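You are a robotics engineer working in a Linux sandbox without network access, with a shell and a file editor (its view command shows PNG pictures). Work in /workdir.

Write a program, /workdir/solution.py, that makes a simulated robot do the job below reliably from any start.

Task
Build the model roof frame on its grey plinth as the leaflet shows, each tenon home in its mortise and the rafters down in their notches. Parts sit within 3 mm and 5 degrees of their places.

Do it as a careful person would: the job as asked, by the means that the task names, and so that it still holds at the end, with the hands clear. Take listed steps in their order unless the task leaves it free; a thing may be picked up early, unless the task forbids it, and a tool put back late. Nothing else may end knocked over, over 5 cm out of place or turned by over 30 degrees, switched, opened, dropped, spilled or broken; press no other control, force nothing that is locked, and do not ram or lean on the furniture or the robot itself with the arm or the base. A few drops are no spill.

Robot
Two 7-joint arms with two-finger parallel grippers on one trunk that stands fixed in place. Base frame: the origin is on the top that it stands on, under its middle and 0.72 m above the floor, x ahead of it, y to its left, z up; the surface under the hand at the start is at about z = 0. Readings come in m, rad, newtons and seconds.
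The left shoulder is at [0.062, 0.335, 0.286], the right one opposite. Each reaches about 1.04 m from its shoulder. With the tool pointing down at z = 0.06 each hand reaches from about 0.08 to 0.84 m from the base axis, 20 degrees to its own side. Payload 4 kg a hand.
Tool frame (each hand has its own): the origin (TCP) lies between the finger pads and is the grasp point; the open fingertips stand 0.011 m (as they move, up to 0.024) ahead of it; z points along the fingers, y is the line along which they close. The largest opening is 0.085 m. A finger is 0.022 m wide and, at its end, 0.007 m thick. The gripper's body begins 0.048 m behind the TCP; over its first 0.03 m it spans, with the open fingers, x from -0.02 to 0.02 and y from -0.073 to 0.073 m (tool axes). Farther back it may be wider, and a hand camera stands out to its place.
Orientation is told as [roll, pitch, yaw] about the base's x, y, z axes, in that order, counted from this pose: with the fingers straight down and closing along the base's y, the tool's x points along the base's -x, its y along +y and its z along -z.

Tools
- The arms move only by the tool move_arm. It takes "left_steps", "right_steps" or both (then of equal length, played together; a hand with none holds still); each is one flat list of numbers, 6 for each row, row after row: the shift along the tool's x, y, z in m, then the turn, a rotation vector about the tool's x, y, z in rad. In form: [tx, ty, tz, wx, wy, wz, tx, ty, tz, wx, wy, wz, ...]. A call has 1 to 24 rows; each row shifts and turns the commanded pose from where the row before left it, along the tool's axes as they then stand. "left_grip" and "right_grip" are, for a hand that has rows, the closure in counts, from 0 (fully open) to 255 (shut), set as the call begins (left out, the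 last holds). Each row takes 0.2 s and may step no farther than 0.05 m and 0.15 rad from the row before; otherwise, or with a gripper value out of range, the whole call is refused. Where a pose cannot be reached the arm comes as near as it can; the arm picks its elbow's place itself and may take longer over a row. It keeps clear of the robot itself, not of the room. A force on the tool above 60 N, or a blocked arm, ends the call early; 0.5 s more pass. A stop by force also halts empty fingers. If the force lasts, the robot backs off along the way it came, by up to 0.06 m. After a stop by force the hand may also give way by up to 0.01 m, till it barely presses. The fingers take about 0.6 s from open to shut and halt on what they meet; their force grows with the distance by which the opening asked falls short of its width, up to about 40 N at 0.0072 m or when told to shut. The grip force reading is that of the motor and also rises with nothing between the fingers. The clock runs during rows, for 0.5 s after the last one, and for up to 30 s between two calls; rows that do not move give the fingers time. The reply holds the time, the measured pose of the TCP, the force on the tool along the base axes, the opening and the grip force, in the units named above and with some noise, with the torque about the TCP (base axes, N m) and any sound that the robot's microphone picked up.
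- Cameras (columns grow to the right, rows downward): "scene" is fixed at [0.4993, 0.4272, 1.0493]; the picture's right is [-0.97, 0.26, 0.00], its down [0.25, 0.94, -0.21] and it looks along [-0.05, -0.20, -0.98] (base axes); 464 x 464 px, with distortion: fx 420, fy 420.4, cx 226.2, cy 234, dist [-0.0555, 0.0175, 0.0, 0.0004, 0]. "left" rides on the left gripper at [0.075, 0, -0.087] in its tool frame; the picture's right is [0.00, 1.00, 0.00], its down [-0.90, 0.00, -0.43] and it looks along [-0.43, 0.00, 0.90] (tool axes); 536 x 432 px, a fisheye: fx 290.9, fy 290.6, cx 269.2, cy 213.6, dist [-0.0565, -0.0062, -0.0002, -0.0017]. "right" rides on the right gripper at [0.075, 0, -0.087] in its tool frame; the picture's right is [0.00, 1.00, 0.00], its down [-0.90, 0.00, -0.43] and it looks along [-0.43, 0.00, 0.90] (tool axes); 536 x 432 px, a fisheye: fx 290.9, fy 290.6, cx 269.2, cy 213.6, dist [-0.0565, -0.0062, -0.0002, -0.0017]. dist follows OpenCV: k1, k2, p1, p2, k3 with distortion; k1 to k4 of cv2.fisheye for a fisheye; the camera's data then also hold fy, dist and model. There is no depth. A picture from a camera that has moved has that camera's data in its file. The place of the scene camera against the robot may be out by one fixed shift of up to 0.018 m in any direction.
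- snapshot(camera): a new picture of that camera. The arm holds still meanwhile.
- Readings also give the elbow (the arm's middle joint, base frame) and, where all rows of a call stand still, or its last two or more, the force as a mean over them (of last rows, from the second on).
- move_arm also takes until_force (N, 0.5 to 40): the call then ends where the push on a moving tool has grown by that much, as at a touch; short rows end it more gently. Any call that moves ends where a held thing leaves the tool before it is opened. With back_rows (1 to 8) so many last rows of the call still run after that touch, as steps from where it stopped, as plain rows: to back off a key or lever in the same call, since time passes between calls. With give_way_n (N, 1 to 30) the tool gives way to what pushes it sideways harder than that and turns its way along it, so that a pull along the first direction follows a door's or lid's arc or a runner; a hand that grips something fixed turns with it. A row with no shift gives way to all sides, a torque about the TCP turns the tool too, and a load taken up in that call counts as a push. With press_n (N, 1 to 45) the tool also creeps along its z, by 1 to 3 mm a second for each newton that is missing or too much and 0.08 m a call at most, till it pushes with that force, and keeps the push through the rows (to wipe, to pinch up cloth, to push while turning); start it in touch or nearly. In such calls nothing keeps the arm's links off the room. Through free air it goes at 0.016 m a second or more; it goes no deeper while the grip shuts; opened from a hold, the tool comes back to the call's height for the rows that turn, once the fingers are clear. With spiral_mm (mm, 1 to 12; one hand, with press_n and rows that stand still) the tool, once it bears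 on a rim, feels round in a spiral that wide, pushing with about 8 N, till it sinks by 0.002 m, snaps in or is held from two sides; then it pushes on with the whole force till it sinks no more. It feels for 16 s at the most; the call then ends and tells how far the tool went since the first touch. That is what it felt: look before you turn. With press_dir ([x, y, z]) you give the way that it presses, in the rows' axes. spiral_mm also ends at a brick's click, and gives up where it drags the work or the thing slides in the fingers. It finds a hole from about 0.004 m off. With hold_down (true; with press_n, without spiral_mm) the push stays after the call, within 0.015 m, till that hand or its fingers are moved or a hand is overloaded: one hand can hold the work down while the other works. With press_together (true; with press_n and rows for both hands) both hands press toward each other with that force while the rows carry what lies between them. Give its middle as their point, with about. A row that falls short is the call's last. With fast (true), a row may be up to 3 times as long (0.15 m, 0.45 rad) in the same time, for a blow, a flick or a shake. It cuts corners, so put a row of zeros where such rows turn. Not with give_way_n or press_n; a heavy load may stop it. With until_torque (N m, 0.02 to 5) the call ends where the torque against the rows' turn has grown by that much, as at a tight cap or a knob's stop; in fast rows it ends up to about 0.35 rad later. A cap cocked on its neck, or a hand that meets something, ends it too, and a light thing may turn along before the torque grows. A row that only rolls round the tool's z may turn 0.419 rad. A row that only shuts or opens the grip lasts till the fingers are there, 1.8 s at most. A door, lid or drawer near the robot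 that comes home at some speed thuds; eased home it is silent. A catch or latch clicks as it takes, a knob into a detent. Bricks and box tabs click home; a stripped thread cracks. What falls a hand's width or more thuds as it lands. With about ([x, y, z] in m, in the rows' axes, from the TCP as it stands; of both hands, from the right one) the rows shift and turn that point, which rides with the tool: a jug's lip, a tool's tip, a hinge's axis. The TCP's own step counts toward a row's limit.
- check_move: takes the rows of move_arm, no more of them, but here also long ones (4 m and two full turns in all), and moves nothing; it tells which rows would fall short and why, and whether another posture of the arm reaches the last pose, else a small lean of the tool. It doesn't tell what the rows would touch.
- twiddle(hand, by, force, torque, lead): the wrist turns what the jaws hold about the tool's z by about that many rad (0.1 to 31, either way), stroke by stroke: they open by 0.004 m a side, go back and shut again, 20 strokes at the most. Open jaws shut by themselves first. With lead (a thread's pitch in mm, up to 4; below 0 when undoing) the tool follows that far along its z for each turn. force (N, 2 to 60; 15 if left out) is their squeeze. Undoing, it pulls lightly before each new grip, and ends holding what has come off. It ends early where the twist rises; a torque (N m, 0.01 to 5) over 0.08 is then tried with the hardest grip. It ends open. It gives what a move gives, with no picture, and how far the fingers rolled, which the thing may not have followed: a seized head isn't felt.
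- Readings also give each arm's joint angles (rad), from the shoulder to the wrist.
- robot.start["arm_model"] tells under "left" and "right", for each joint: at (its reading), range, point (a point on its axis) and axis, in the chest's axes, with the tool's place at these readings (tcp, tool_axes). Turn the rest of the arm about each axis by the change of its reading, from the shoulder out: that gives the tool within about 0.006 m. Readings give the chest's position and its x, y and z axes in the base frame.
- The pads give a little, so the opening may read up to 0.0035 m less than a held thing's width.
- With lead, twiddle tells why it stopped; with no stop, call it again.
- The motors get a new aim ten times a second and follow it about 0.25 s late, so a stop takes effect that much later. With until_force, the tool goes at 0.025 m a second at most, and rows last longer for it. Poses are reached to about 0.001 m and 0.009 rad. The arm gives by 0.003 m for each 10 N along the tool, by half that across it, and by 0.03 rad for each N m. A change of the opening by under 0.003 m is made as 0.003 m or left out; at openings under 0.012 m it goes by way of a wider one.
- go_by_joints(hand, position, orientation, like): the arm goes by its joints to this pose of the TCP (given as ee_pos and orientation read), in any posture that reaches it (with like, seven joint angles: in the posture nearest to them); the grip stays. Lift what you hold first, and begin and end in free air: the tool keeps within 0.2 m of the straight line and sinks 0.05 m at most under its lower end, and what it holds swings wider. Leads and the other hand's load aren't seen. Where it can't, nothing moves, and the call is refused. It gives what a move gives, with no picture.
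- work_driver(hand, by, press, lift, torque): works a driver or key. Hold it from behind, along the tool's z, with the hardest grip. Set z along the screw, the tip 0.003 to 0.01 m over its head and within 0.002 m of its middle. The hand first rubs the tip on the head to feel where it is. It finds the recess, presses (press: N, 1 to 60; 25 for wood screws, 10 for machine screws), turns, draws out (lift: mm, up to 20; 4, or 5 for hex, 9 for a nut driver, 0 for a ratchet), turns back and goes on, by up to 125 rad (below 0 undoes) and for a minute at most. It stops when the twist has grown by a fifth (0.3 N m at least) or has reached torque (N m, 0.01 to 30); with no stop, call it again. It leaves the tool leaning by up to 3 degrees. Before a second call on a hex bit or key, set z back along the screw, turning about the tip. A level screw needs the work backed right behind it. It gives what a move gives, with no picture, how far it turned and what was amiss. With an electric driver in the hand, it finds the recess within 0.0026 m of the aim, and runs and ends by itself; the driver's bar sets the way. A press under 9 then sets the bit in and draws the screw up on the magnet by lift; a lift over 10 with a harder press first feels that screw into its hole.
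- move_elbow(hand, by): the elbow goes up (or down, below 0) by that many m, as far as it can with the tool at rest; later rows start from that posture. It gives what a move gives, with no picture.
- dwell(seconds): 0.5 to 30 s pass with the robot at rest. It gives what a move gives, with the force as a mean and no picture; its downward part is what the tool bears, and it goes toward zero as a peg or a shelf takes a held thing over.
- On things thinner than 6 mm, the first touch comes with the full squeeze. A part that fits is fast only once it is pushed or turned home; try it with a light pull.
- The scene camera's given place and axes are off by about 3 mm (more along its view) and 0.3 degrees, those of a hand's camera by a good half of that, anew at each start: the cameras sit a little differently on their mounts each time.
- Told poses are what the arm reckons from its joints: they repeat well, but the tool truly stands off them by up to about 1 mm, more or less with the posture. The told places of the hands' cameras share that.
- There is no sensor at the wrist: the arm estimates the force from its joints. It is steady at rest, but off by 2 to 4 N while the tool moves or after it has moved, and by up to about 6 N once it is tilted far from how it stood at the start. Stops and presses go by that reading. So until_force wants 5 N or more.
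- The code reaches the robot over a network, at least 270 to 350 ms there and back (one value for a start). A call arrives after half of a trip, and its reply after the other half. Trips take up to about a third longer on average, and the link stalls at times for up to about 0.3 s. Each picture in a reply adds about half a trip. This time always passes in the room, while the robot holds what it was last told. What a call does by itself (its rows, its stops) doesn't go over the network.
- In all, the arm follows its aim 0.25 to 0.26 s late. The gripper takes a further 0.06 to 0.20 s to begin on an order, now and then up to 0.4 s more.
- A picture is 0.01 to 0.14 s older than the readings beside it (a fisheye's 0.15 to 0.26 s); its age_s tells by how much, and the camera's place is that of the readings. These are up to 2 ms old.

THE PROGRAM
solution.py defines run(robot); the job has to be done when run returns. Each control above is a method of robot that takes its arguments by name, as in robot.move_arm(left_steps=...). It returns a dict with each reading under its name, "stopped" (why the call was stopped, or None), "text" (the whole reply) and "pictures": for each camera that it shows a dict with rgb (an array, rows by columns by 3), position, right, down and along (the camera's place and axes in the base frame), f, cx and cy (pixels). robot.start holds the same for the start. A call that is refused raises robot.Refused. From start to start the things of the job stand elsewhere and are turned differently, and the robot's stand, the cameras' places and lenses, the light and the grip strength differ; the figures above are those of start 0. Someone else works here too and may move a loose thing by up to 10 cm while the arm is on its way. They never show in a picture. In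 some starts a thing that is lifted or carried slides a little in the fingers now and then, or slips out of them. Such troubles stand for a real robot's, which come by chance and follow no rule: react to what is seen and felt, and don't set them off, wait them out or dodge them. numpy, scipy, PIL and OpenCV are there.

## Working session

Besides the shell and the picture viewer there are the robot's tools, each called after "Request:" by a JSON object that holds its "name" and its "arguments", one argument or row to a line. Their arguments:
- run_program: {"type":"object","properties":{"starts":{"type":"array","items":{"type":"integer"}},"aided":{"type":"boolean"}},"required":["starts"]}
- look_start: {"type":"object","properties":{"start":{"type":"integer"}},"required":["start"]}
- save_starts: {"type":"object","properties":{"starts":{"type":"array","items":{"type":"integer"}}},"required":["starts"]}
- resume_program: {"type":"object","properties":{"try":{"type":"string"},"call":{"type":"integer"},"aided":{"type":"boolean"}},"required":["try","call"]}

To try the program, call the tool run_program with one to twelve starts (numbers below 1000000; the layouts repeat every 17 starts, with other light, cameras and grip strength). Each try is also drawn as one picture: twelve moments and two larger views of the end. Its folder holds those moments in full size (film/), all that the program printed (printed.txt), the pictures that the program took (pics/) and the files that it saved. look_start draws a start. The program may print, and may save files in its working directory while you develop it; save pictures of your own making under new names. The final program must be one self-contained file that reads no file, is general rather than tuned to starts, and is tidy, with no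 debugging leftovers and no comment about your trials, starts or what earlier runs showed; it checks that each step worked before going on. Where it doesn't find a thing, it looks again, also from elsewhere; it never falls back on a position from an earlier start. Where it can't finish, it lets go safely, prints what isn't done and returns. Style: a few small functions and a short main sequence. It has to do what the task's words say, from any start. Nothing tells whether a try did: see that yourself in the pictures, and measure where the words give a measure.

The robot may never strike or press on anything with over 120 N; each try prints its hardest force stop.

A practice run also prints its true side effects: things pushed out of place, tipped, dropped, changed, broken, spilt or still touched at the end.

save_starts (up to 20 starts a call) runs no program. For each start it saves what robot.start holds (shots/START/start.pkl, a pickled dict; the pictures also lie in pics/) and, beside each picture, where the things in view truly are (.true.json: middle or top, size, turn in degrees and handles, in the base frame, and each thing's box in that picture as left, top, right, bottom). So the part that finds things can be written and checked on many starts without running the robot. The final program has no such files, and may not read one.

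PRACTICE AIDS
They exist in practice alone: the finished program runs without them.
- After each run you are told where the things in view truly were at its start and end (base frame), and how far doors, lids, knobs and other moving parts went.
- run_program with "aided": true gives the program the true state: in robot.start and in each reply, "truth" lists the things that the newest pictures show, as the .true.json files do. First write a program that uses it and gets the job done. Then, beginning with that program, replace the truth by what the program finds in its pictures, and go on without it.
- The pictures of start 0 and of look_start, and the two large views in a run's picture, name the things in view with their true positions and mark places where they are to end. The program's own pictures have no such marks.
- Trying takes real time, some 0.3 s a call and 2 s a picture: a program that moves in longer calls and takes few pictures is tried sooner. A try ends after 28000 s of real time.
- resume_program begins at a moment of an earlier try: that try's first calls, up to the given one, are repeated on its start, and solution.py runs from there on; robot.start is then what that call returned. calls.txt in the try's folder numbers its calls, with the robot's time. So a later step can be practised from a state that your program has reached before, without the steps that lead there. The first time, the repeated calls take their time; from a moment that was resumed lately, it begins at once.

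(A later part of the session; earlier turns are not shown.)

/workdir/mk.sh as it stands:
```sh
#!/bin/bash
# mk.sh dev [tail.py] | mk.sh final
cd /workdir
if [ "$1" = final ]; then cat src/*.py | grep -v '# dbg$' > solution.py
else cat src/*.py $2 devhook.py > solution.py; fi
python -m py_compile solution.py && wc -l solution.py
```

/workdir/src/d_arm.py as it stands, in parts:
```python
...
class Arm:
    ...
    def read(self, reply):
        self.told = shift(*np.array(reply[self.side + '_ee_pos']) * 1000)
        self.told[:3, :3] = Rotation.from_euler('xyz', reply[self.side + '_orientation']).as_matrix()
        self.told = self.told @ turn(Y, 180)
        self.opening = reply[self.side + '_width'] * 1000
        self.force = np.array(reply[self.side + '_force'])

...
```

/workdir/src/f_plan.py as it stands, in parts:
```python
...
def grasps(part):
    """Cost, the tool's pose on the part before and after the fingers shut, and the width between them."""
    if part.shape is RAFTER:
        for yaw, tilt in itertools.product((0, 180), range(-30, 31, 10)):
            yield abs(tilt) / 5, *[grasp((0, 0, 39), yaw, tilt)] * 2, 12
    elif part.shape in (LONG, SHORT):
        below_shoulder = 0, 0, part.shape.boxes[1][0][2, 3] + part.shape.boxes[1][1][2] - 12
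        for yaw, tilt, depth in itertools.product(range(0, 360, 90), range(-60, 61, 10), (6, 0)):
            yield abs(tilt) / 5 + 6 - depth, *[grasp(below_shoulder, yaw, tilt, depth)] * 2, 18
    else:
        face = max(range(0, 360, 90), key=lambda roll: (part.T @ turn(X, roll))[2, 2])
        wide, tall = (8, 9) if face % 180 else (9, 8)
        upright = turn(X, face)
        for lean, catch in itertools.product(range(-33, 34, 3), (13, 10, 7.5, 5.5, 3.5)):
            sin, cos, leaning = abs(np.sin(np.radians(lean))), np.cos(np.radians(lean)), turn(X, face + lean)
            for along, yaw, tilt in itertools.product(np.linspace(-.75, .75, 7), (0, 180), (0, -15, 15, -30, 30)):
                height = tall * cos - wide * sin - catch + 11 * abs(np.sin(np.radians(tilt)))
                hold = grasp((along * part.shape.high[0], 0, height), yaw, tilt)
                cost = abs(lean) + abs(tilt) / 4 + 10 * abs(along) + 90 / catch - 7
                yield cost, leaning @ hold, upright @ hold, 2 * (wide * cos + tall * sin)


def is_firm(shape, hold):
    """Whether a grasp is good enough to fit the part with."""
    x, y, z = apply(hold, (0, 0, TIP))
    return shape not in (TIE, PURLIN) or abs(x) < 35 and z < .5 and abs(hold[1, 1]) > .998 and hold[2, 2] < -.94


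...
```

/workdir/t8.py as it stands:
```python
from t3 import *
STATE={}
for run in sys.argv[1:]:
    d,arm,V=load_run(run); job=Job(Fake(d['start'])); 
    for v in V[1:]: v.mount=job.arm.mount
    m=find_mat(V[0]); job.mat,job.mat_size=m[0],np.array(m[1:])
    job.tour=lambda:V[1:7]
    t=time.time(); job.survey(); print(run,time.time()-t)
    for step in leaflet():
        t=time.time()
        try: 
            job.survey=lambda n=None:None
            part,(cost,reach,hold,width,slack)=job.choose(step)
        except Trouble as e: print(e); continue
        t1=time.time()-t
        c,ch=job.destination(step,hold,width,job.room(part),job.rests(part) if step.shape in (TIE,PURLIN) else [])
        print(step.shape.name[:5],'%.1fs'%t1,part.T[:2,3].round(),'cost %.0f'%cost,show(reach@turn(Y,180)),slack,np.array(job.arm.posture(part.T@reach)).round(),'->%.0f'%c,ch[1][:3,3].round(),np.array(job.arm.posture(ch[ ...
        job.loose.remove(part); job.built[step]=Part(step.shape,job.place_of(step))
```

```bash
cd /workdir && python - <<'E'
s=open('/workdir/src/f_plan.py').read()
s=s.replace("10 * abs(along) + 90 / catch - 7","10 * abs(along) + (abs(catch - 5.5) if face else 90 / catch - 7)")
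s=s.replace("abs(x) < 35 and z < .5","abs(x) < 40 and z < 1")
open('/workdir/src/f_plan.py','w').write(s)
E
python t8.py 006_start4 006_start1 007_start12 007_start13 | grep '^tie\|105'; ./mk.sh dev
```

```text
tie b 0.7s [588. 327.] cost -0 [ 0. -0. 19.] [  0.  -0. 180.] 12 [533.  44.  -5.] ->0 [572. 171. 110.] [ 560.   58. -105.]
tie b 1.8s [421. 371.] cost 2 [-0.  29.5 -0. ] [-90.   0.   0.] 12 [370.  24.   7.] ->1 [451. 327.  21.] [ 478.   66. -112.]
tie b 0.8s [472. 342.] cost 3 [-0.   -0.97 18.49] [ 3. -0. -0.] 12 [420.  30.   8.] ->0 [647. 202. 110.] [623.  66.  78.]
tie b 4.7s [932. 204.] cost 32 [ 18.75  22.17 -11.3 ] [-117.    0.    0.] 12 [728.  55.  82.] ->88 [519. 350.  18.] [448.  34.   3.]
tie b 1.8s [373. 379.] cost 2 [  0.  -29.5   0. ] [-90.   0. 180.] 12 [322.  19.  -1.] ->1 [428. 326.  21.] [ 448.   63. -108.]
tie b 1.2s [587. 373.] cost 2 [-0.  29.5 -0. ] [-90.   0.   0.] 12 [533.  45.   5.] ->0 [428. 326.  21.] [ 448.   63. -108.]
tie b 0.8s [408. 331.] cost -0 [-0.  0. 19.] [ 0. -0.  0.] 12 [354.  22.   1.] ->0 [581. 189. 108.] [563.  58.  76.]
tie b 1.2s [606. 297.] cost 7 [-37.5   0.   22. ] [ 0. -0.  0.] 12 [591.  53.  -6.] ->0 [411. 194. 108.] [424.  44.  65.]
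notch 12.4s [868. 251.] cost 22 [-32.    26.2   -7.02] [105.   0. 180.] 4 [ 728.   69. -102.] ->6 [493. 345.  21.] [494.  68.  67.]
1177 solution.py
```

Request:
{"name": "run_program", "arguments": {
  "starts": [0,2],
  "aided": true
}}

```text
start 0: the program ran to its end; ended at 1318 s after 731 calls; force stops 0; side effects: none; picture: runs/008_start0/film.png
truly, at the start (base frame, m): model plinth middle [0.496, 0.188, 0.02], turned 180.0 degrees; long model post middle [0.292, 0.29, 0.067], turned 180.0 degrees; long model post middle [0.244, 0.29, 0.067], turned 180.0 degrees; long model post middle [0.196, 0.291, 0.067], turned 180.0 degrees; long model post middle [0.292, 0.338, 0.067], turned 180.0 degrees; model tie beam middle [0.587, 0.324, 0.017], turned -90.0 degrees; short model post middle [0.244, 0.338, 0.048], turned 180.0 degrees; model tie beam middle [0.405, 0.325, 0.017], turned -90.0 degrees; short model post middle [0.196, 0.339, 0.048], turned 180.0 degrees; notched model beam middle [0.701, 0.211, 0.017], turned -90.0 degrees; notched model beam middle [0.749, 0.211, 0.017], turned -90.0 degrees; notched model beam middle [0.859, 0.213, 0.008], turned 91.0 degrees; model rafter pair middle [0.314, 0.161, 0.067], turned 180.0 degrees; model rafter pair middle [0.268, 0.161, 0.067], turned 180.0 degrees; model rafter pair middle [0.222, 0.162, 0.067], turned 180.0 degrees; model rafter pair middle [0.176, 0.162, 0.067], turned 180.0 degrees
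truly, at the end (base frame, m): model plinth middle [0.484, 0.225, 0.02], turned 171.0 degrees; long model post middle [0.392, 0.333, 0.037], turned 82.0 degrees; long model post middle [0.343, 0.294, 0.036], turned -9.0 degrees; long model post middle [0.392, 0.185, 0.076], turned 171.0 degrees; long model post middle [0.503, 0.318, 0.036], turned 83.0 degrees; model tie beam middle [0.454, 0.393, 0.008], turned 91.0 degrees; short model post middle [0.244, 0.338, 0.048], turned 180.0 degrees; model tie beam middle [0.45, 0.356, 0.021], turned -96.0 degrees; short model post middle [0.196, 0.339, 0.048], turned 180.0 degrees; notched model beam middle [0.736, 0.207, 0.017], turned -92.0 degrees; notched model beam middle [0.757, 0.21, 0.017], turned -92.0 degrees; notched model beam middle [0.859, 0.213, 0.008], turned 91.0 degrees; model rafter pair middle [0.314, 0.161, 0.067], turned 180.0 degrees; model rafter pair middle [0.268, 0.161, 0.067], turned 180.0 degrees; model rafter pair middle [0.222, 0.162, 0.067], turned 180.0 degrees; model rafter pair middle [0.176, 0.162, 0.067], turned 180.0 degrees
Not done: the tie beam and what follows it
real 2643 cpu 374 calls 731 pics 283

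start 2: the program ran to its end; ended at 945 s after 651 calls; force stops 0; side effects: none; picture: runs/008_start2/film.png
truly, at the start (base frame, m): model plinth middle [0.516, 0.192, 0.02], turned 178.0 degrees; long model post middle [0.315, 0.3, 0.067], turned 178.0 degrees; long model post middle [0.267, 0.301, 0.067], turned 178.0 degrees; long model post middle [0.219, 0.303, 0.067], turned 178.0 degrees; long model post middle [0.316, 0.348, 0.067], turned 178.0 degrees; model tie beam middle [0.611, 0.327, 0.017], turned -92.0 degrees; short model post middle [0.268, 0.349, 0.048], turned 178.0 degrees; model tie beam middle [0.429, 0.332, 0.017], turned -92.0 degrees; short model post middle [0.22, 0.351, 0.048], turned 178.0 degrees; notched model beam middle [0.703, 0.16, 0.017], turned -104.0 degrees; notched model beam middle [0.77, 0.209, 0.017], turned -92.0 degrees; notched model beam middle [0.818, 0.208, 0.017], turned -92.0 degrees; model rafter pair middle [0.334, 0.17, 0.067], turned 178.0 degrees; model rafter pair middle [0.288, 0.172, 0.067], turned 178.0 degrees; model rafter pair middle [0.242, 0.173, 0.067], turned 178.0 degrees; model rafter pair middle [0.196, 0.175, 0.067], turned 178.0 degrees
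truly, at the end (base frame, m): model plinth middle [0.547, 0.195, 0.02], turned 170.0 degrees; long model post middle [0.641, 0.235, 0.076], turned 170.0 degrees; long model post middle [0.54, 0.264, 0.04], turned -94.0 degrees; long model post middle [0.605, 0.248, 0.087], turned 178.0 degrees; long model post middle [0.566, 0.23, 0.04], turned 63.0 degrees; model tie beam middle [0.612, 0.327, 0.017], turned -92.0 degrees; short model post middle [0.27, 0.35, 0.048], turned 178.0 degrees; model tie beam middle [0.43, 0.333, 0.017], turned -92.0 degrees; short model post middle [0.222, 0.351, 0.048], turned 178.0 degrees; notched model beam middle [0.705, 0.16, 0.017], turned -104.0 degrees; notched model beam middle [0.771, 0.209, 0.017], turned -92.0 degrees; notched model beam middle [0.819, 0.208, 0.017], turned -92.0 degrees; model rafter pair middle [0.335, 0.171, 0.067], turned 178.0 degrees; model rafter pair middle [0.289, 0.172, 0.067], turned 178.0 degrees; model rafter pair middle [0.243, 0.174, 0.067], turned 178.0 degrees; model rafter pair middle [0.197, 0.175, 0.067], turned 178.0 degrees
Not done: the long post and what follows it
real 2338 cpu 173 calls 651 pics 265
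```

```bash
cd /workdir; head -120 runs/008_start0/debug.txt | cut -c1-230
```

```text
survey [('r', 268, 161, 67, 0), ('r', 222, 162, 67, 0), ('r', 314, 161, 67, 0), ('r', 176, 162, 66, 1), ('l', 244, 290, 67, 0), ('l', 196, 291, 67, 1), ('l', 292, 338, 67, 0), ('l', 292, 290, 67, 1), ('n', 702, 211, 18, 1), ('n', 
STEP long post [85.  55.  45.5] 15 27.9
  pick [292.24 289.76  67.18] [ 0.27  0.57 -1.32] cost 3.0 [-0.  -0.  30.5] [ 0. -0. 90.] 18 4
  hover (np.float32(0.91558594), 87) [-0.02  0.15 -0.01  0.25 -0.75  0.35] [ 0.13  0.11 -0.09 -0.01  0.02 -0.02]
  gripped 17.9 [ 1.04  0.63 -0.09 -0.11  0.15 -0.2 ] [ 0.5 -0.5  0.5]
    feel 2 [0.9  0.92] [ 0.6  -0.29 -0.32  0.37 -0.32 -0.13] [ 0.6  -0.29 -0.32  0.37 -0.32 -0.13]
  destination 0.0 [582.12 241.94  77.43] [ 0.02 -0.07 -0.39] hold [ 0.29  0.44 30.72] [-0.37 -0.47 90.13]
    feel 2 [0.95 0.83] [-0.23  0.01  0.1  -0.03  0.24 -0.01] [-0.09  0.02 -0.02 -0.02  0.17 -0.01]
  mouths [-0.  0.  0.]
    feel 2 [0.96 0.88] [-0.1  -0.01  0.09 -0.01 -0.    0.02] [-0.03 -0.01  0.02 -0.01 -0.04  0.02]
    27 joints [0.36 2.12 4.97] F [ 0.9 -1.   0.3] err [-1.74  0.47  0.28] view [-0.02 -0.64 -0.22  0.02  0.02  0.04]
    feel 2 [0.98 0.89] [-0.14 -0.    0.21 -0.01  0.11  0.01] [ 0.02 -0.    0.1  -0.01  0.01 -0.01]
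    29 joints [ 0.24  2.29 -0.64] F [-1.1 -1.4  6. ] err [-1.93 -0.28 -2.36] view [ 0.06 -0.6  -0.11  0.02  0.01  0.04]
    feel 2 [0.92 0.84] [-0.03 -0.01 -0.07 -0.03 -0.64  0.  ] [-0.06 -0.    0.1  -0.04 -0.04 -0.04]
    31 joints [-0.04  1.1  -3.03] F [ 1.  -0.9 -0.5] err [-0.99  0.2   0.44] view [-0.1  -0.61 -0.41  0.    0.02 -0.04]
    feel 2 [0.96 0.86] [-0.18 -0.04  0.17 -0.07 -0.09  0.  ] [-0.04 -0.04  0.06 -0.08 -0.08  0.01]
    34 joints [ -0.11   0.99 -11.21] F [ 0.2 -1.1  3.6] err [-1.16  0.07 -0.26] view [-0.22 -0.42 -0.37  0.02  0.01  0.  ]
  check 0.9100972 [-0.31  0.78 -1.   -0.42 -0.15  0.21]
STEP long post [ 85.  -55.   45.5] 38 67.9
  pick [292.46 338.01  67.26] [ 0.33  0.21 -2.92] cost 0.0 [-0.  -0.  30.5] [ 0. -0. 90.] 18 12
  hover (np.float32(0.94213176), 87) [ 0.19 -0.06 -0.24  0.31 -0.33  1.99] [ 0.38 -0.    0.03 -0.    0.01  0.02]
  gripped 17.9 [ 0.8  -0.21 -0.25  0.02 -0.02 -0.1 ] [ 1.  -0.1  1.5]
    feel 2 [0.97 0.96] [ 0.82 -0.59 -0.96 -0.7  -0.71 -0.05] [-0.02 -0.61 -0.21 -0.72 -0.28 -0.02]
  destination 0.0 [581.37 131.94  77.4 ] [ 0.02 -0.07 -0.39] hold [ 0.61  0.83 30.46] [ 0.72 -0.26 90.01]
    feel 2 [0.98 0.94] [ 0.57  0.01 -0.33  0.03 -0.27  0.07] [ 0.11  0.01 -0.04  0.03 -0.01  0.06]
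  mouths [0. 0. 0.]
    feel 2 [1.01 0.95] [ 0.6  -0.01 -0.53  0.02 -0.33  0.04] [ 0.08 -0.02 -0.03  0.01 -0.08  0.04]
    50 joints [0.67 1.73 3.31] F [ 0.7 -0.2  0.9] err [-1.45 -0.06  1.71] view [-0.16 -0.62 -0.05  0.03  0.01  0.  ]
    feel 2 [1.   0.94] [ 0.34  0.03 -0.34  0.04 -0.04  0.05] [-0.03  0.02  0.    0.04  0.15  0.06]
    52 joints [ 0.35  0.89 -4.14] F [ 1.3 -0.8  1.5] err [-0.89 -0.57  0.98] view [-0.09 -0.45  0.11  0.03  0.01 -0.02]
    feel 2 [1.02 0.94] [0.19 0.01 0.02 0.04 0.44 0.05] [ 0.12  0.01 -0.01  0.05  0.11  0.03]
    55 joints [  0.42   1.09 -11.37] F [ 1.1 -1.4  3.3] err [-0.4  -0.51  0.33] view [-0.25 -0.42 -0.36  0.02  0.01 -0.03]
  check 0.93041074 [ 0.04  0.64 -1.49  0.42 -0.12 -0.09]
STEP long post [-85.   55.   45.5] 59 96.3
  pick [243.84 290.19  67.37] [ 0.13  0.37 -0.38] cost 2.0 [ 3.13 -0.   30.23] [  0. -10. 180.] 18 12
  hover (np.float32(0.8348887), 86) [-0.4  -0.12 -0.05 -0.01 -0.04  0.28] [-0.62  0.    0.19  0.   -0.02  0.01]
  gripped 17.9 [-0.24  0.71 -0.77  0.01 -0.   -0.03] [ 1.6 -0.4  2.5]
    feel 2 [1.02 0.94] [ 0.45 -0.22  0.16  0.47 -0.83 -0.15] [ 0.39 -0.22  0.18  0.47 -0.7  -0.16]
  destination 0.0 [412.12 243.09  77.22] [ 0.02 -0.07 -0.39] hold [ 3.58  0.22 29.18] [  -0.5   -10.69 -179.83]
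    feel 2 [0.99 0.91] [-0.05 -0.01  0.12  0.04 -0.11  0.11] [ 0.02 -0.01  0.03  0.03 -0.13  0.09]
  mouths [-0.  0.  0.]
    feel 2 [1.01 0.94] [-0.22  0.01  0.28  0.03  0.15  0.08] [-0.04  0.02  0.08  0.03  0.04  0.06]
    71 joints [-0.04  0.75  4.45] F [ 0.8 -0.4  0.7] err [ 0.14 -0.81  0.67] view [-0.15 -0.17 -0.03 -0.01  0.02 -0.02]
    feel 2 [0.95 0.91] [ 0.2  -0.03 -0.32  0.02 -0.58  0.07] [-0.05 -0.02  0.08 -0.    0.13  0.03]
    73 joints [-0.25  0.28 -3.47] F [ 1.4 -1.9  0.7] err [ 0.11 -0.8   0.95] view [-0.36 -0.04 -0.4  -0.01  0.01 -0.04]
    feel 2 [1.01 0.92] [-0.3  -0.05  0.43 -0.07  0.34  0.07] [-0.07 -0.05  0.13 -0.08  0.1   0.07]
    76 joints [ -0.28   0.36 -10.14] F [ 0.  -2.2  6.5] err [-0.29 -0.37 -1.29] view [-0.31 -0.01 -0.31 -0.02  0.01 -0.03]
  check 0.8425481 [-0.44  0.27 -0.33  0.14  0.3  -0.26]
STEP long post [-85.  -55.   45.5] 80 123.7
  pick [196.   290.65  67.  ] [ 0.44  0.31 -0.75] cost 4.0 [ 6.16 -0.   29.41] [  0. -20. 180.] 18 12
  hover (np.float32(0.8581291), 89) [-0.11  0.06 -0.48 -0.35  0.14  0.35] [ 0.  0.  0. -0.  0.  0.]
  gripped 17.9 [-0.24  1.08 -1.18  0.23 -0.06  0.04] [2.  0.2 2.1]
    feel 2 [0.88 0.95] [ 1.22 -0.11  0.49  0.57 -1.17 -0.29] [ 1.22 -0.11  0.49  0.57 -1.17 -0.29]
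  destination 0.0 [411.38 133.09  77.19] [ 0.02 -0.07 -0.39] hold [ 6.96  0.11 27.35] [  -0.68  -21.11 -179.69]
    feel 2 [1.04 0.96] [ 0.11 -0.02 -0.11  0.   -0.06  0.04] [ 0.04 -0.03 -0.03 -0.01 -0.01  0.04]
  mouths [-0.  0.  0.]
    feel 2 [1.02 0.94] [ 0.12 -0.02 -0.12 -0.02 -0.12  0.05] [ 0.04 -0.03 -0.04 -0.03 -0.06  0.04]
    92 joints [-0.24  0.55  4.17] F [ 1.5 -0.5  2. ] err [ 0.36 -0.41  0.79] view [-0.48 -0.12  0.1   0.02  0.02 -0.07]
    feel 2 [1.   0.92] [-0.1   0.01  0.1  -0.01  0.09  0.09] [-0.03  0.01  0.04 -0.01  0.04  0.08]
    94 joints [0.63 0.33 0.04] F [ 0.5  0.5 10.7] err [-0.5  -0.46 -3.  ] view [-0.7   0.05  0.13  0.01  0.03 -0.05]
    feel 2 [1.01 0.93] [-0.06 -0.02  0.08 -0.01  0.16  0.07] [-0.01 -0.02  0.03 -0.01  0.11  0.07]
    96 joints [-0.01  0.96 -0.32] F [-0.6 -0.4  7. ] err [-0.84 -0.52 -2.52] view [-0.38 -0.16  0.04  0.02  0.03 -0.05]
    feel 2 [0.97 0.89] [-0.17 -0.04  0.18 -0.02  0.28  0.04] [-0.05 -0.04  0.06 -0.01  0.16  0.04]
    98 joints [-1.02  0.23 -4.44] F [ 0.1 -1.4  1.5] err [ 0.11 -0.39  1.51] view [-0.47 -0.23  0.16  0.02  0.01 -0.07]
    feel 2 [1.02 0.94] [-0.2   0.04  0.25  0.    0.57  0.03] [-0.03  0.04  0.06  0.01  0.11  0.04]
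    101 joints [ -1.26   0.2  -10.67] F [-1.2 -1.8  3.6] err [-0.96 -0.19 -0.4 ] view [-0.54 -0.29  0.16  0.02  0.01 -0.07]
  check 0.9046117 [-1.14  0.14 -0.65  0.16  0.17 -0.25]
STEP tie beam [85.  0. 78.] 105 154.9
  pick [405.84 325.64  17.72] [ -2.9    0.2  179.54] cost 4.9 [37.5  0.  19. ] [ 0. -0.  0.] 18.0 12
  hover (np.float32(0.99019605), 102) [ 0.96  0.34 -0.43  0.07 -0.07  0.01] [-1.09  0.11  0.83  0.02  0.02  0.01]
  gripped 18.4 [ 0.31  0.34 -0.72  0.12  0.05  0.06] [ 0.7 -1.5  1.2]
    feel 2 [1.04 0.96] [-0.16 -0.05 -0.2   0.04 -0.03  0.01] [-0.16 -0.06 -0.19  0.04 -0.04  0.01]
  destination 2.2855769077693706 [581.7  186.93 109.91] [  0.07   0.02 -90.39] hold [37.97 -0.06 18.47] [-0.04 -0.1  -0.01]
    feel 2 [1.   0.92] [-0.1  -0.08  0.01  0.02  0.05  0.06] [-0.1  -0.08  0.    0.02  0.03  0.06]
  mouths [ 0.45 -0.35 -1.43 -0.19  1.44 -1.  ]
    feel 2 [1.01 0.93] [ 0.01 -0.01 -0.01  0.04 -0.01 -0.  ] [ 0.01 -0.01 -0.01  0.03 -0.01 -0.  ]
    121 joints [-0.54  1.55  4.6  -0.51 -0.24  4.76] F [1.1 0.  1.1] err [ 0.09 -0.24  0.82] view [ 0.54 -0.38 -0.44 -0.05 -0.03  0.02]
    feel 2 [1.08 1.  ] [-0.    0.01  0.01  0.04 -0.02 -0.  ] [-0.    0.01  0.01  0.04 -0.01 -0.  ]
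    123 joints [-0.19  0.45 -3.45 -0.06 -1.46  1.34] F [ 1.7 -0.4  0.1] err [ 1.19 -0.21  0.25] view [-0.19 -0.32 -0.18 -0.04 -0.04  0.  ]
    feel 2 [0.97 0.89] [-0.   -0.12  0.04 -0.01 -0.16  0.  ] [-0.01 -0.12  0.04 -0.01 -0.13  0.  ]
    125 joints [ 0.13  3.09 -2.08  0.21  1.27  0.04] F [ 1.6 -1.2  2.3] err [ 0.37 -0.13 -1.66] view [ 0.3  -0.17 -0.52 -0.06 -0.08  0.05]
    feel 2 [1.   0.92] [ 0.01 -0.04  0.01  0.01 -0.08  0.02] [ 0.   -0.04  0.01  0.01 -0.06  0.02]
    127 joints [-0.05  2.1  -4.42 -0.02  0.3  -3.52] F [ 0.8 -0.9  0.5] err [0.76 0.01 0.34] view [ 0.2  -0.3  -0.38 -0.06 -0.08  0.04]
    feel 2 [0.98 0.89] [ 0.55 -0.   -0.5  -0.01 -0.41  0.01] [-0.06 -0.03  0.03  0.01 -0.15  0.02]
    130 joints [ -0.12   0.89 -28.67   0.07  -0.91 -29.17] F [ 1.4 -1.4  8.2] err [ 0.24 -0.06 -3.32] view [-0.04 -0.35 -0.78 -0.04 -0.05  0.09]
    feel 2 [1.01 0.93] [ 0.04 -0.   -0.07  0.   -0.13 -0.01] [ 0.03  0.   -0.06  0.01 -0.1  -0.01]
    133 joints [  0.22   1.16 -28.74   0.44  -0.63 -29.26] F [-1.   1.4  7.4] err [ 0.2   0.29 -3.75] view [ 0.17 -0.36 -0.78 -0.07 -0.05  0.09]
    feel 2 [0.99 0.93] [-0.   -0.04  0.03  0.   -0.04  0.03] [ 0.01 -0.03  0.02 -0.   -0.06  0.03]
    136 joints [  0.27   1.24 -28.9    0.37  -0.56 -29.33] F [-1.3  1.8  8. ] err [ 0.38  0.18 -3.68] view [ 0.24 -0.25 -0.62 -0.05 -0.06  0.06]
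    feel 2 [0.98 0.9 ] [-0.04 -0.    0.08  0.01  0.08  0.01] [-0.05 -0.01  0.1  -0.01  0.11  0.01]
    139 joints [  0.22   1.23 -28.87   0.33  -0.56 -29.53] F [-0.3  1.   7.7] err [ 0.33  0.22 -3.43] view [ 0.34 -0.19 -0.62 -0.03 -0.07  0.07]
    feel 2 [1.   0.92] [ 0.01  0.   -0.03  0.   -0.03 -0.02] [ 0.01  0.   -0.02  0.   -0.03 -0.02]
    142 joints [  0.21   1.23 -28.91   0.35  -0.56 -29.52] F [-1.3  0.7  8. ] err [ 0.59  0.29 -3.53] view [ 0.23 -0.2  -0.6  -0.03 -0.07  0.08]
    feel 2 [0.93 0.85] [ 0.02 -0.03 -0.05  0.    0.02  0.02] [ 0.02 -0.02 -0.06  0.01 -0.01  0.01]
    145 joints [ -0.14   1.03 -28.87  -0.01  -0.76 -29.31] F [-0.5  0.5  8.4] err [ 0.47 -0.02 -3.49] view [ 0.02 -0.32 -0.73 -0.05 -0.06  0.09]
    feel 2 [1.02 0.94] [-0.04  0.01  0.1  -0.01  0.05  0.  ] [-0.03  0.01  0.07 -0.01  0.04  0.  ]
    148 joints [  0.11   1.04 -28.7    0.23  -0.76 -29.13] F [-1.7  0.3  8. ] err [ 0.13  0.28 -3.56] view [ 0.09 -0.45 -0.83 -0.04 -0.07  0.08]
    feel 2 [1.05 0.97] [-0.02  0.    0.05 -0.01  0.1  -0.01] [-0.02  0.    0.05 -0.01  0.08 -0.  ]
    151 joints [  0.21   0.9  -28.67   0.42  -0.89 -29.21] F [-1.4 -0.1  7.8] err [ 0.23  0.24 -3.73] view [-0.04 -0.41 -0.79 -0.05 -0.05  0.07]
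    feel 2 [1.03 0.95] [ 0.02  0.02 -0.01 -0.02  0.03 -0.02] [ 0.01  0.02  0.   -0.02  0.01 -0.02]
    154 joints [  0.24   1.2  -28.81   0.42  -0.59 -29.62] F [-1.2 -0.6  7.4] err [ 0.23  0.18 -3.75] view [ 0.24 -0.23 -0.61 -0.01 -0.06  0.03]
    feel 2 [1.02 0.94] [ 0.02 -0.04 -0.04 -0.03 -0.06  0.02] [ 0.01 -0.04 -0.03 -0.03 -0.03  0.02]
    157 joints [  0.16   1.06 -28.86   0.33  -0.73 -29.42] F [-0.6 -0.1  8.3] err [ 0.5   0.24 -3.57] view [ 0.05 -0.25 -0.62 -0.03 -0.07  0.05]
    feel 2 [1.03 0.95] [ 0.02  0.01  0.01 -0.03  0.01 -0.02] [ 0.01  0.01  0.01 -0.03  0.01 -0.02]
    160 joints [  0.14   1.22 -28.93   0.3   -0.57 -29.54] F [-0.4 -0.4  8.2] err [ 0.29  0.36 -3.55] view [ 0.24 -0.34 -0.54 -0.02 -0.09  0.07]
    feel 2 [1.05 0.97] [-0.    0.    0.01 -0.01  0.02  0.  ] [ 0.   -0.    0.01 -0.01  0.01  0.01]
    163 joints [  0.26   1.14 -28.76   0.38  -0.66 -29.33] F [-0.1 -1.3  7.4] err [ 0.57  0.46 -3.48] view [ 0.04 -0.44 -0.7  -0.06 -0.06  0.07]
    feel 2 [1.01 0.95] [ 0.02 -0.01  0.02 -0.   -0.03  0.01] [ 0.02 -0.01  0.01  0.   -0.03  0.02]
    166 joints [  0.25   1.18 -28.72   0.33  -0.61 -29.22] F [-1.2 -1.1  7.3] err [ 0.37  0.36 -3.65] view [ 0.09 -0.48 -0.74 -0.02 -0.05  0.06]
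    feel 2 [0.96 0.88] [ 0.01 -0.   -0.04 -0.01  0.01 -0.01] [ 0.   -0.   -0.03 -0.01 -0.   -0.01]
    169 joints [  0.29   1.22 -28.75   0.39  -0.58 -29.22] F [-1.3 -0.4  7.6] err [ 0.4   0.44 -3.7 ] view [ 0.11 -0.53 -0.74 -0.05 -0.04  0.06]
    feel 2 [0.94 0.86] [ 0.01 -0.01 -0.02 -0.01  0.    0.02] [ 0.01 -0.   -0.01 -0.01  0.    0.02]
    172 joints [  0.32   1.32 -28.81   0.35  -0.47 -29.31] F [-0.1 -0.9  8.3] err [ 0.42  0.4  -3.67] view [ 0.23 -0.5  -0.7  -0.04 -0.05  0.05]
    feel 2 [1.06 0.98] [ 0.   -0.01  0.01 -0.01  0.01 -0.01] [ 0.   -0.01  0.01 -0.01  0.01 -0.01]
    175 joints [  0.34   1.36 -28.77   0.42  -0.43 -29.32] F [-0.4 -1.5  7.4] err [ 0.53  0.42 -3.61] view [ 0.29 -0.48 -0.71 -0.06 -0.07  0.07]
    feel 2 [1.06 0.98] [-0.    0.02  0.01 -0.01 -0.05 -0.02] [ 0.01  0.01  0.01 -0.02 -0.05 -0.02]
    178 joints [  0.29   1.33 -28.89   0.38  -0.46 -29.32] F [-0.5 -0.2  7.8] err [ 0.59  0.36 -3.64] view [ 0.24 -0.39 -0.6  -0.02 -0.06  0.05]
    feel 2 [1.07 0.99] [-0.01 -0.01  0.01 -0.    0.02 -0.01] [-0.01 -0.01  0.01 -0.01  0.01 -0.01]
    181 joints [  0.3    1.42 -28.84   0.41  -0.37 -29.31] F [-0.9 -1.1  7.6] err [ 0.53  0.53 -3.55] view [ 0.32 -0.49 -0.63 -0.04 -0.06  0.06]
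    feel 2 [1.   0.92] [ 0.01 -0.01 -0.01 -0.   -0.01  0.01] [ 0.01 -0.01 -0.01 -0.   -0.01  0.02]
```

View /workdir/runs/008_start0/film.png

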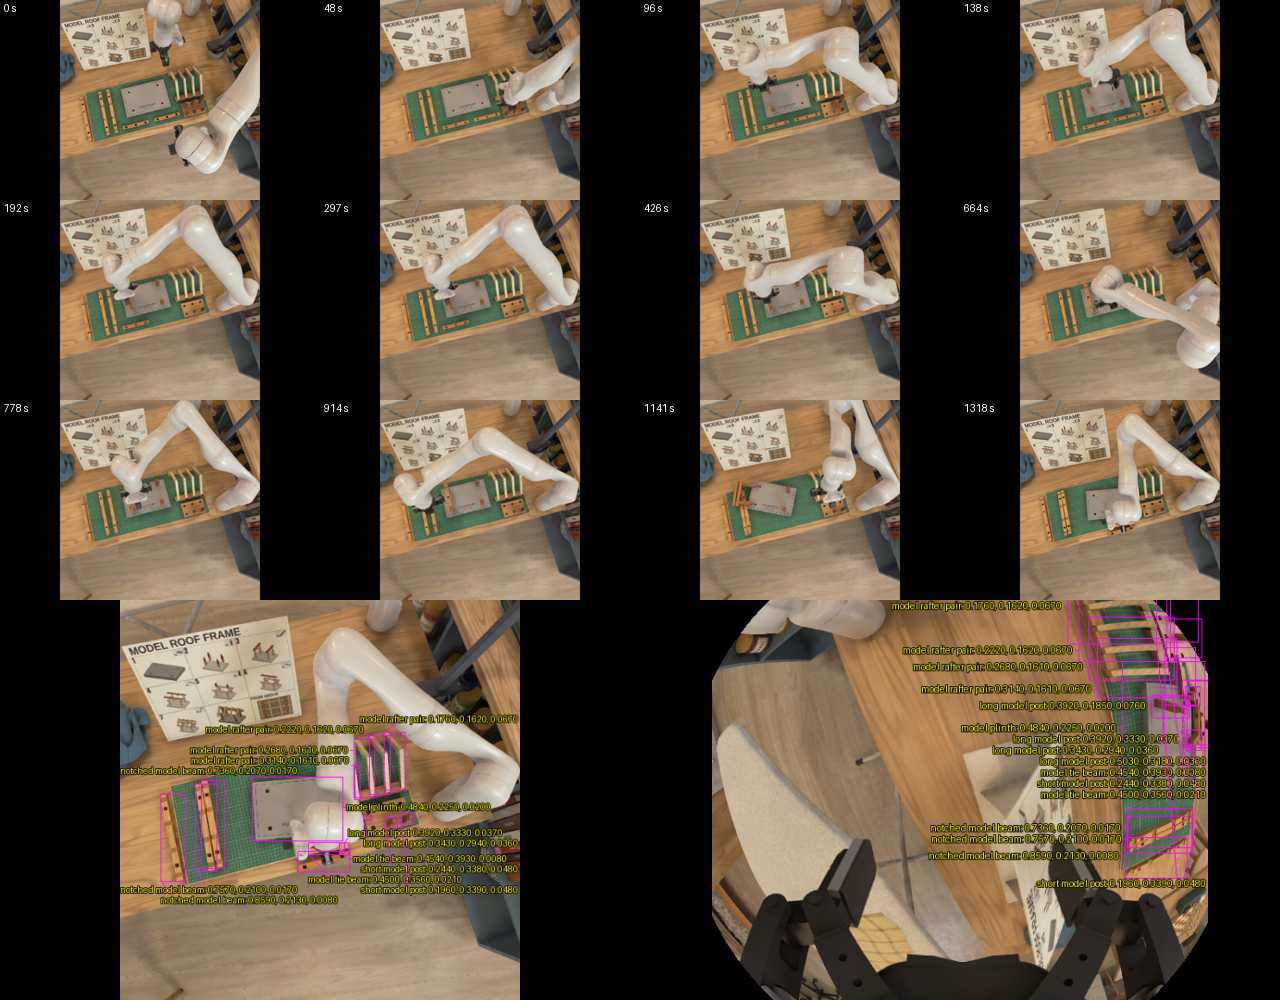

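```bash
cd /workdir
grep -v '^    feel' runs/008_start2/debug.txt | cut -c1-200 | head -70; echo ......; grep -n 'Trouble\|STEP\|!!' runs/008_start2/debug.txt | cut -c1-260 | head -40
```

```text
survey [('r', 334, 170, 68, 0), ('r', 288, 171, 67, 0), ('r', 241, 173, 67, 1), ('r', 195, 174, 67, 1), ('l', 219, 303, 67, 0), ('l', 314, 299, 67, 0), ('l', 266, 301, 67, 1), ('n', 703, 160, 18, 1), 
STEP long post [85.  55.  45.5] 15 24.1
  pick [314.41 299.49  66.64] [ 0.24  0.2  -3.47] cost 0.0 [ 0.  -0.  30.5] [  0.  -0. 180.] 18 12
  hover (np.float32(0.7770866), 87) [-0.39 -0.15 -0.48 -0.34  0.07  0.75] [ 0.26  0.44  0.39  0.   -0.    0.05]
  gripped 17.9 [-0.63  0.98 -0.84  0.19 -0.09 -0.12] [-0.5 -1.   1.1]
  destination 0.0 [602.72 244.95  77.16] [ 0.07 -0.06 -1.66] hold [ 1.31  0.27 29.35] [  -0.12   -0.27 -179.88]
  mouths [ 0. -0.  0.]
    27 joints [0.09 1.41 4.81] F [-0.7 -0.5 -0.6] err [ 0.1  -1.39 -0.09] view [ 0.08  0.22  0.27  0.01 -0.01 -0.01]
    29 joints [ 1.72  1.43 -1.18] F [-2.2 -1.   6.8] err [ 1.36 -1.11 -2.91] view [-0.14 -0.1   0.23  0.01 -0.01  0.  ]
    31 joints [ 0.82  1.12 -1.15] F [-1.4 -0.3  3.8] err [ 0.96 -1.19 -1.96] view [-0.09 -0.03  0.32 -0.   -0.    0.03]
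    33 joints [ 0.99  1.1  -1.29] F [-2.6  0.7  3.4] err [ 1.08 -1.61 -1.67] view [-0.14  0.02  0.22  0.   -0.01  0.01]
    35 joints [ 1.27  1.17 -1.32] F [-1.4 -0.1  4.4] err [ 1.02 -1.17 -1.73] view [-0.2   0.09  0.22  0.01 -0.   -0.02]
    37 joints [-0.04  0.79 -1.86] F [-1.4 -0.1  3.6] err [ 0.3  -0.95 -0.89] view [ 0.04 -0.22 -0.1  -0.01 -0.    0.01]
    40 joints [-0.42  0.56 -2.21] F [-1.1  0.9  0.1] err [ 0.03 -0.77 -0.2 ] view [ 0.15 -0.36 -0.08  0.   -0.    0.01]
    43 joints [ 0.07  1.03 -1.78] F [-1.4  0.9 -0.7] err [ 0.1  -1.02 -0.98] view [ 0.08 -0.31 -0.    0.01 -0.01  0.01]
    46 joints [ 0.03  0.97 -1.78] F [-0.8  1.  -0.6] err [ 0.33 -0.96 -0.4 ] view [-0.01 -0.29 -0.09  0.01 -0.01 -0.02]
    49 joints [-0.05  0.93 -1.87] F [-1.   0.8 -0.3] err [ 0.23 -0.93 -0.4 ] view [ 0.06 -0.25 -0.07  0.    0.   -0.01]
    52 joints [-0.05  0.86 -1.87] F [-0.5  0.6 -0.4] err [ 0.32 -0.81 -0.59] view [ 0.06 -0.27  0.05  0.01  0.01 -0.02]
    55 joints [ 0.08  0.85 -1.74] F [-0.5  0.7  0.1] err [ 0.37 -0.83 -0.49] view [ 0.11 -0.1  -0.15  0.   -0.   -0.  ]
    58 joints [-0.01  0.79 -1.99] F [-0.4  0.7  0.4] err [ 0.38 -0.55 -0.4 ] view [ 0.04 -0.28  0.01  0.01 -0.   -0.01]
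    61 joints [-0.05  0.76 -2.08] F [-0.7  0.1  0.7] err [ 0.3  -0.74 -0.4 ] view [ 0.06 -0.23 -0.    0.    0.   -0.  ]
    64 joints [-0.16  0.79 -2.12] F [-0.7 -0.1  1. ] err [ 0.3  -0.65 -0.49] view [ 0.06 -0.21  0.02  0.    0.   -0.  ]
    67 joints [-0.06  0.73 -2.1 ] F [-0.9 -0.8  1. ] err [ 0.31 -0.81 -0.49] view [ 0.05 -0.02  0.04  0.    0.   -0.01]
    70 joints [-0.02  0.83 -1.99] F [-0.7 -1.1  0.6] err [ 0.38 -0.85 -0.6 ] view [ 0.03  0.07  0.02 -0.    0.01 -0.01]
    73 joints [-0.11  0.75 -2.08] F [-0.4 -1.6  0.1] err [ 0.28 -0.79 -0.39] view [-0.07  0.19 -0.03 -0.01 -0.01 -0.01]
    76 joints [ 0.04  1.28 -1.66] F [-0.6 -2.3  1.4] err [ 0.33 -1.14 -1.  ] view [ 0.06  0.04  0.    0.01 -0.    0.01]
    79 joints [ 0.18  0.95 -2.04] F [-0.2 -1.7  0.4] err [ 0.44 -0.89 -0.19] view [ 0.15 -0.07  0.04  0.01  0.   -0.03]
    82 joints [ 0.03  0.99 -2.  ] F [-0.7 -1.7  0.3] err [ 0.58 -1.05 -0.5 ] view [ 0.09 -0.11  0.02  0.01  0.   -0.03]
    85 joints [ 0.05  1.05 -2.03] F [-1.  -1.6  0.6] err [ 0.52 -0.97 -0.59] view [ 0.12 -0.17  0.12  0.01 -0.   -0.03]
    88 joints [ 0.12  0.93 -2.14] F [-1.  -1.3  0.9] err [ 0.55 -1.04 -0.39] view [ 0.05 -0.13  0.09  0.01  0.   -0.03]
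    91 joints [ 0.17  0.85 -1.94] F [-0.3 -1.2  0.8] err [ 0.56 -0.91 -0.6 ] view [ 0.01  0.02  0.01 -0.    0.   -0.02]
    94 joints [ 0.06  0.83 -2.1 ] F [-1.  -1.2  0.9] err [ 0.63 -0.74 -0.5 ] view [-0.08 -0.11  0.22  0.01  0.   -0.03]
    97 joints [-0.05  0.75 -2.03] F [-0.6 -1.9  0.6] err [ 0.48 -0.79 -0.39] view [-0.08  0.06  0.02  0.   -0.   -0.03]
    100 joints [ 0.1   0.92 -2.08] F [-0.5 -1.5  0.8] err [ 0.55 -0.72 -0.49] view [-0.09  0.03  0.09  0.   -0.   -0.03]
    103 joints [ 0.03  0.71 -2.14] F [-0.1 -1.2  1. ] err [ 0.65 -0.57 -0.6 ] view [-0.08 -0.15  0.24  0.01 -0.   -0.02]
    106 joints [ 0.16  0.78 -1.9 ] F [-0.4 -1.5  0.4] err [ 0.76 -0.85 -0.59] view [-0.2   0.05  0.07 -0.   -0.02 -0.01]
    109 joints [-0.13  0.66 -2.28] F [-0.8 -0.7 -0.3] err [ 0.43 -0.54 -0.29] view [-0.11 -0.09  0.25  0.01 -0.   -0.05]
    112 joints [-0.2   0.64 -2.4 ] F [-1.4 -0.5  0.3] err [ 0.47 -0.58 -0.39] view [-0.12 -0.17  0.23  0.01 -0.   -0.04]
    115 joints [-0.15  0.51 -2.3 ] F [-1.1 -0.3 -0.2] err [ 0.45 -0.67 -0.48] view [-0.11  0.06  0.06  0.01 -0.   -0.03]
    118 joints [-0.06  0.74 -2.06] F [-0.8  0.6 -0.5] err [ 0.53 -0.55 -0.69] view [-0.3   0.14 -0.01  0.01 -0.02  0.01]
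    121 joints [ 0.14  1.16 -2.05] F [-1.3  0.  -0.2] err [ 0.   -1.17 -0.79] view [-0.37  0.14  0.21 -0.01 -0.01  0.07]
    124 joints [ 0.47  1.53 -1.82] F [-0.2 -0.2  0.2] err [ 0.19 -1.35 -0.5 ] view [-0.14  0.    0.01  0.   -0.   -0.01]
    127 joints [ 0.85  1.01 -1.76] F [0.4 0.2 0.1] err [ 0.71 -1.   -0.51] view [-0.14 -0.01 -0.07 -0.01  0.    0.03]
    130 joints [ 1.22  0.93 -1.71] F [-0.1  0.2  0.1] err [ 1.22 -0.92 -0.71] view [-0.25  0.03  0.11 -0.   -0.   -0.  ]
    133 joints [ 0.7   1.1  -1.73] F [-0.4  0.2  0.4] err [ 0.63 -0.98 -0.41] view [-0.21 -0.01  0.01  0.   -0.02  0.01]
    136 joints [ 1.55  0.88 -1.84] F [-1.4  0.5  0.5] err [ 1.39 -0.85 -0.41] view [-0.07 -0.16  0.03  0.   -0.01  0.02]
    139 joints [ 0.92  0.85 -1.92] F [-0.3  0.1  0.6] err [ 1.3  -0.9  -0.61] view [-0.44 -0.25  0.2   0.   -0.    0.01]
    142 joints [ 1.46  0.66 -1.77] F [ 0.3  0.4 -0.3] err [ 0.87 -0.38 -0.51] view [ 0.23 -0.51  0.03  0.01 -0.01 -0.03]
    145 joints [-0.01  0.14 -2.24] F [0.7 0.7 0. ] err [ 0.4  -0.75 -0.1 ] view [-0.14 -0.08  0.07  0.01 -0.02  0.02]
    148 joints [-0.02  0.53 -2.13] F [ 0.1 -0.2 -0.1] err [ 0.23 -0.75 -0.7 ] view [-0.22  0.02  0.14  0.01 -0.02  0.02]
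    151 joints [ 0.25  0.24 -2.03] F [ 0.2 -0.9 -1.2] err [ 0.65 -0.44 -0.4 ] view [-0.08  0.03 -0.08 -0.   -0.   -0.02]
    154 joints [ 0.2   0.92 -2.12] F [ 0.8 -1.4 -1.7] err [ 0.29 -0.45 -0.48] view [-0.23 -0.19 -0.02  0.   -0.01 -0.01]
Trouble: the long post does not go in
survey [('r', 242, 172, 68, 0), ('r', 334, 170, 68, 0), ('r', 288, 171, 68, 0), ('r', 195, 174, 68, 1), ('l', 267, 301, 68, 1), ('l', 315, 347, 67, 0), ('l', 219, 302, 68, 0), ('n', 703, 160, 18, 1), 
  pick [315.19 347.11  67.21] [-0.08  0.2  -4.5 ] cost 0.0 [-0.  -0.  30.5] [ 0. -0. 90.] 18 12
  hover (np.float32(0.9172255), 87) [ 0.51  0.78 -0.48 -0.22 -0.37  2.25] [ 1.11  0.19  0.11 -0.01  0.02  0.04]
  gripped 17.9 [ 1.79  0.37 -0.33  0.05  0.16 -0.19] [-0.1 -0.3  0.1]
  destination 0.0 [602.72 244.95  77.16] [ 0.07 -0.06 -1.66] hold [ 0.27  1.49 30.17] [ 0.15 -0.08 90.05]
  mouths [ 0. -0.  0.]
    183 joints [-1.34  1.58  4.78] F [-1.5 -0.3  0.9] err [-1.62  0.86  0.43] view [ 0.03  0.01 -0.28 -0.01  0.   -0.01]
    185 joints [-0.21  1.27  4.04] F [-6.   0.7 11.9] err [-1.25  0.27 -7.07] view [-0.29  0.32 -0.36 -0.02 -0.    0.01]
    187 joints [-0.19  0.88  3.73] F [-5.8  0.6 11.9] err [-1.47  0.29 -7.03] view [ 0.12  0.44 -0.11 -0.01  0.   -0.  ]
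    189 joints [0.3  1.47 2.9 ] F [-5.5  1.  11.8] err [-1.47  0.25 -6.71] view [-0.54  0.4   0.61  0.   -0.02  0.02]
    191 joints [0.03 1.02 3.71] F [-4.8  0.7 10.4] err [-1.32  0.41 -5.99] view [-0.03  0.49 -0.19 -0.01 -0.    0.01]
    193 joints [0.23 0.88 3.56] F [-5.7  0.8 12.2] err [-1.28 -0.33 -6.61] view [ 0.    0.47 -0.17 -0.01  0.    0.  ]
    195 joints [0.62 0.9  3.38] F [-6.6  0.7 12.6] err [-1.4   0.23 -6.55] view [ 0.04  0.39 -0.05 -0.01  0.    0.01]
    197 joints [0.71 0.8  3.36] F [-5.6 -0.2 12.4] err [-0.53 -0.52 -6.38] view [ 0.02  0.43 -0.07 -0.01 -0.    0.01]
    199 joints [0.88 1.34 2.76] F [-4.1  0.9 10. ] err [-1.64 -0.58 -6.35] view [-0.33  0.24  0.53  0.01 -0.01  0.01]
    201 joints [1.69 1.5  2.15] F [-5.6  0.5 10.9] err [-1.37 -0.12 -5.66] view [-0.55 -0.35  1.03  0.03 -0.02  0.01]
    203 joints [-0.05  0.83  3.09] F [-1.1 -0.7  8.4] err [-1.57 -1.17 -5.15] view [ 0.02  0.57  0.04 -0.01 -0.    0.01]
......
2:STEP long post [85.  55.  45.5] 15 24.1
100:Trouble: the long post does not go in
199:Trouble: the long post does not go in
298:Trouble: the long post does not go in
397:Trouble: the long post does not go in
402:Trouble: no long post that can be taken
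407:Trouble: no long post that can be taken
```

```bash
cd /workdir && grep -n 'Trouble\|STEP\|!!\|pick\|destin' runs/008_start0/debug.txt | cut -c1-260 | sed -n 13,60p
```

```text
68:STEP tie beam [85.  0. 78.] 105 154.9
69:  pick [405.84 325.64  17.72] [ -2.9    0.2  179.54] cost 4.9 [37.5  0.  19. ] [ 0. -0.  0.] 18.0 12
73:  destination 2.2855769077693706 [581.7  186.93 109.91] [  0.07   0.02 -90.39] hold [37.97 -0.06 18.47] [-0.04 -0.1  -0.01]
166:Trouble: the tie beam does not go in
168:  pick [587.75 324.22  17.84] [ -0.68   0.04 179.49] cost 2.9 [-0.   -0.97 18.49] [ 3. -0. -0.] 18.812706925469428 12
172:  destination 0.0 [581.7  186.93 109.91] [-0.07 -0.02 89.61] hold [ 0.1  -0.07 16.81] [-0.01  0.29 -0.1 ]
265:Trouble: the tie beam does not go in
269:  pick [236.05 348.47  17.95] [89.8   0.77 -0.07] cost 5.8 [ 6.21 31.53 -0.  ] [ 90.   0. 165.] 16.0 12
276:Trouble: no tie beam that can be taken
281:Trouble: no tie beam that can be taken
286:Trouble: no tie beam that can be taken
290:  pick [841.36 169.2   31.01] [-178.92   -0.27   89.88] cost 15.0 [ -0.    -6.19 -23.08] [165.   0.   0.] 21.527769594843562 12
291:  !! 673 1131.9 ['heard: thud'] [-2.719, -1.4, -1.613, 0.489, -1.475, 1.457, 1.674]
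294:  pick [745.9   77.22  17.92] [92.04  1.47 70.64] cost 37.2 [-62.46  25.12 -11.18] [-113.27    6.04   13.75] 21.937986897646017 12
297:  pick [754.87  84.78  17.27] [89.87  0.25 69.53] cost 34.2 [-62.46  26.2  -10.06] [-110.34    5.32   14.04] 21.387909915770635 12
300:  pick [747.49  96.27  40.34] [-89.48   1.68  69.59] cost 5.0 [ -0.   -29.03   1.52] [87.  0. -0.] 16.92011976844617 12
304:  destination 88.33333333333333 [448.03 330.09  18.  ] [-90.     0.   179.48] hold [  0.16 -22.59  -0.13] [90.03  0.05  3.44]
306:Trouble: the tie beam is not in the fingers as it should be
```

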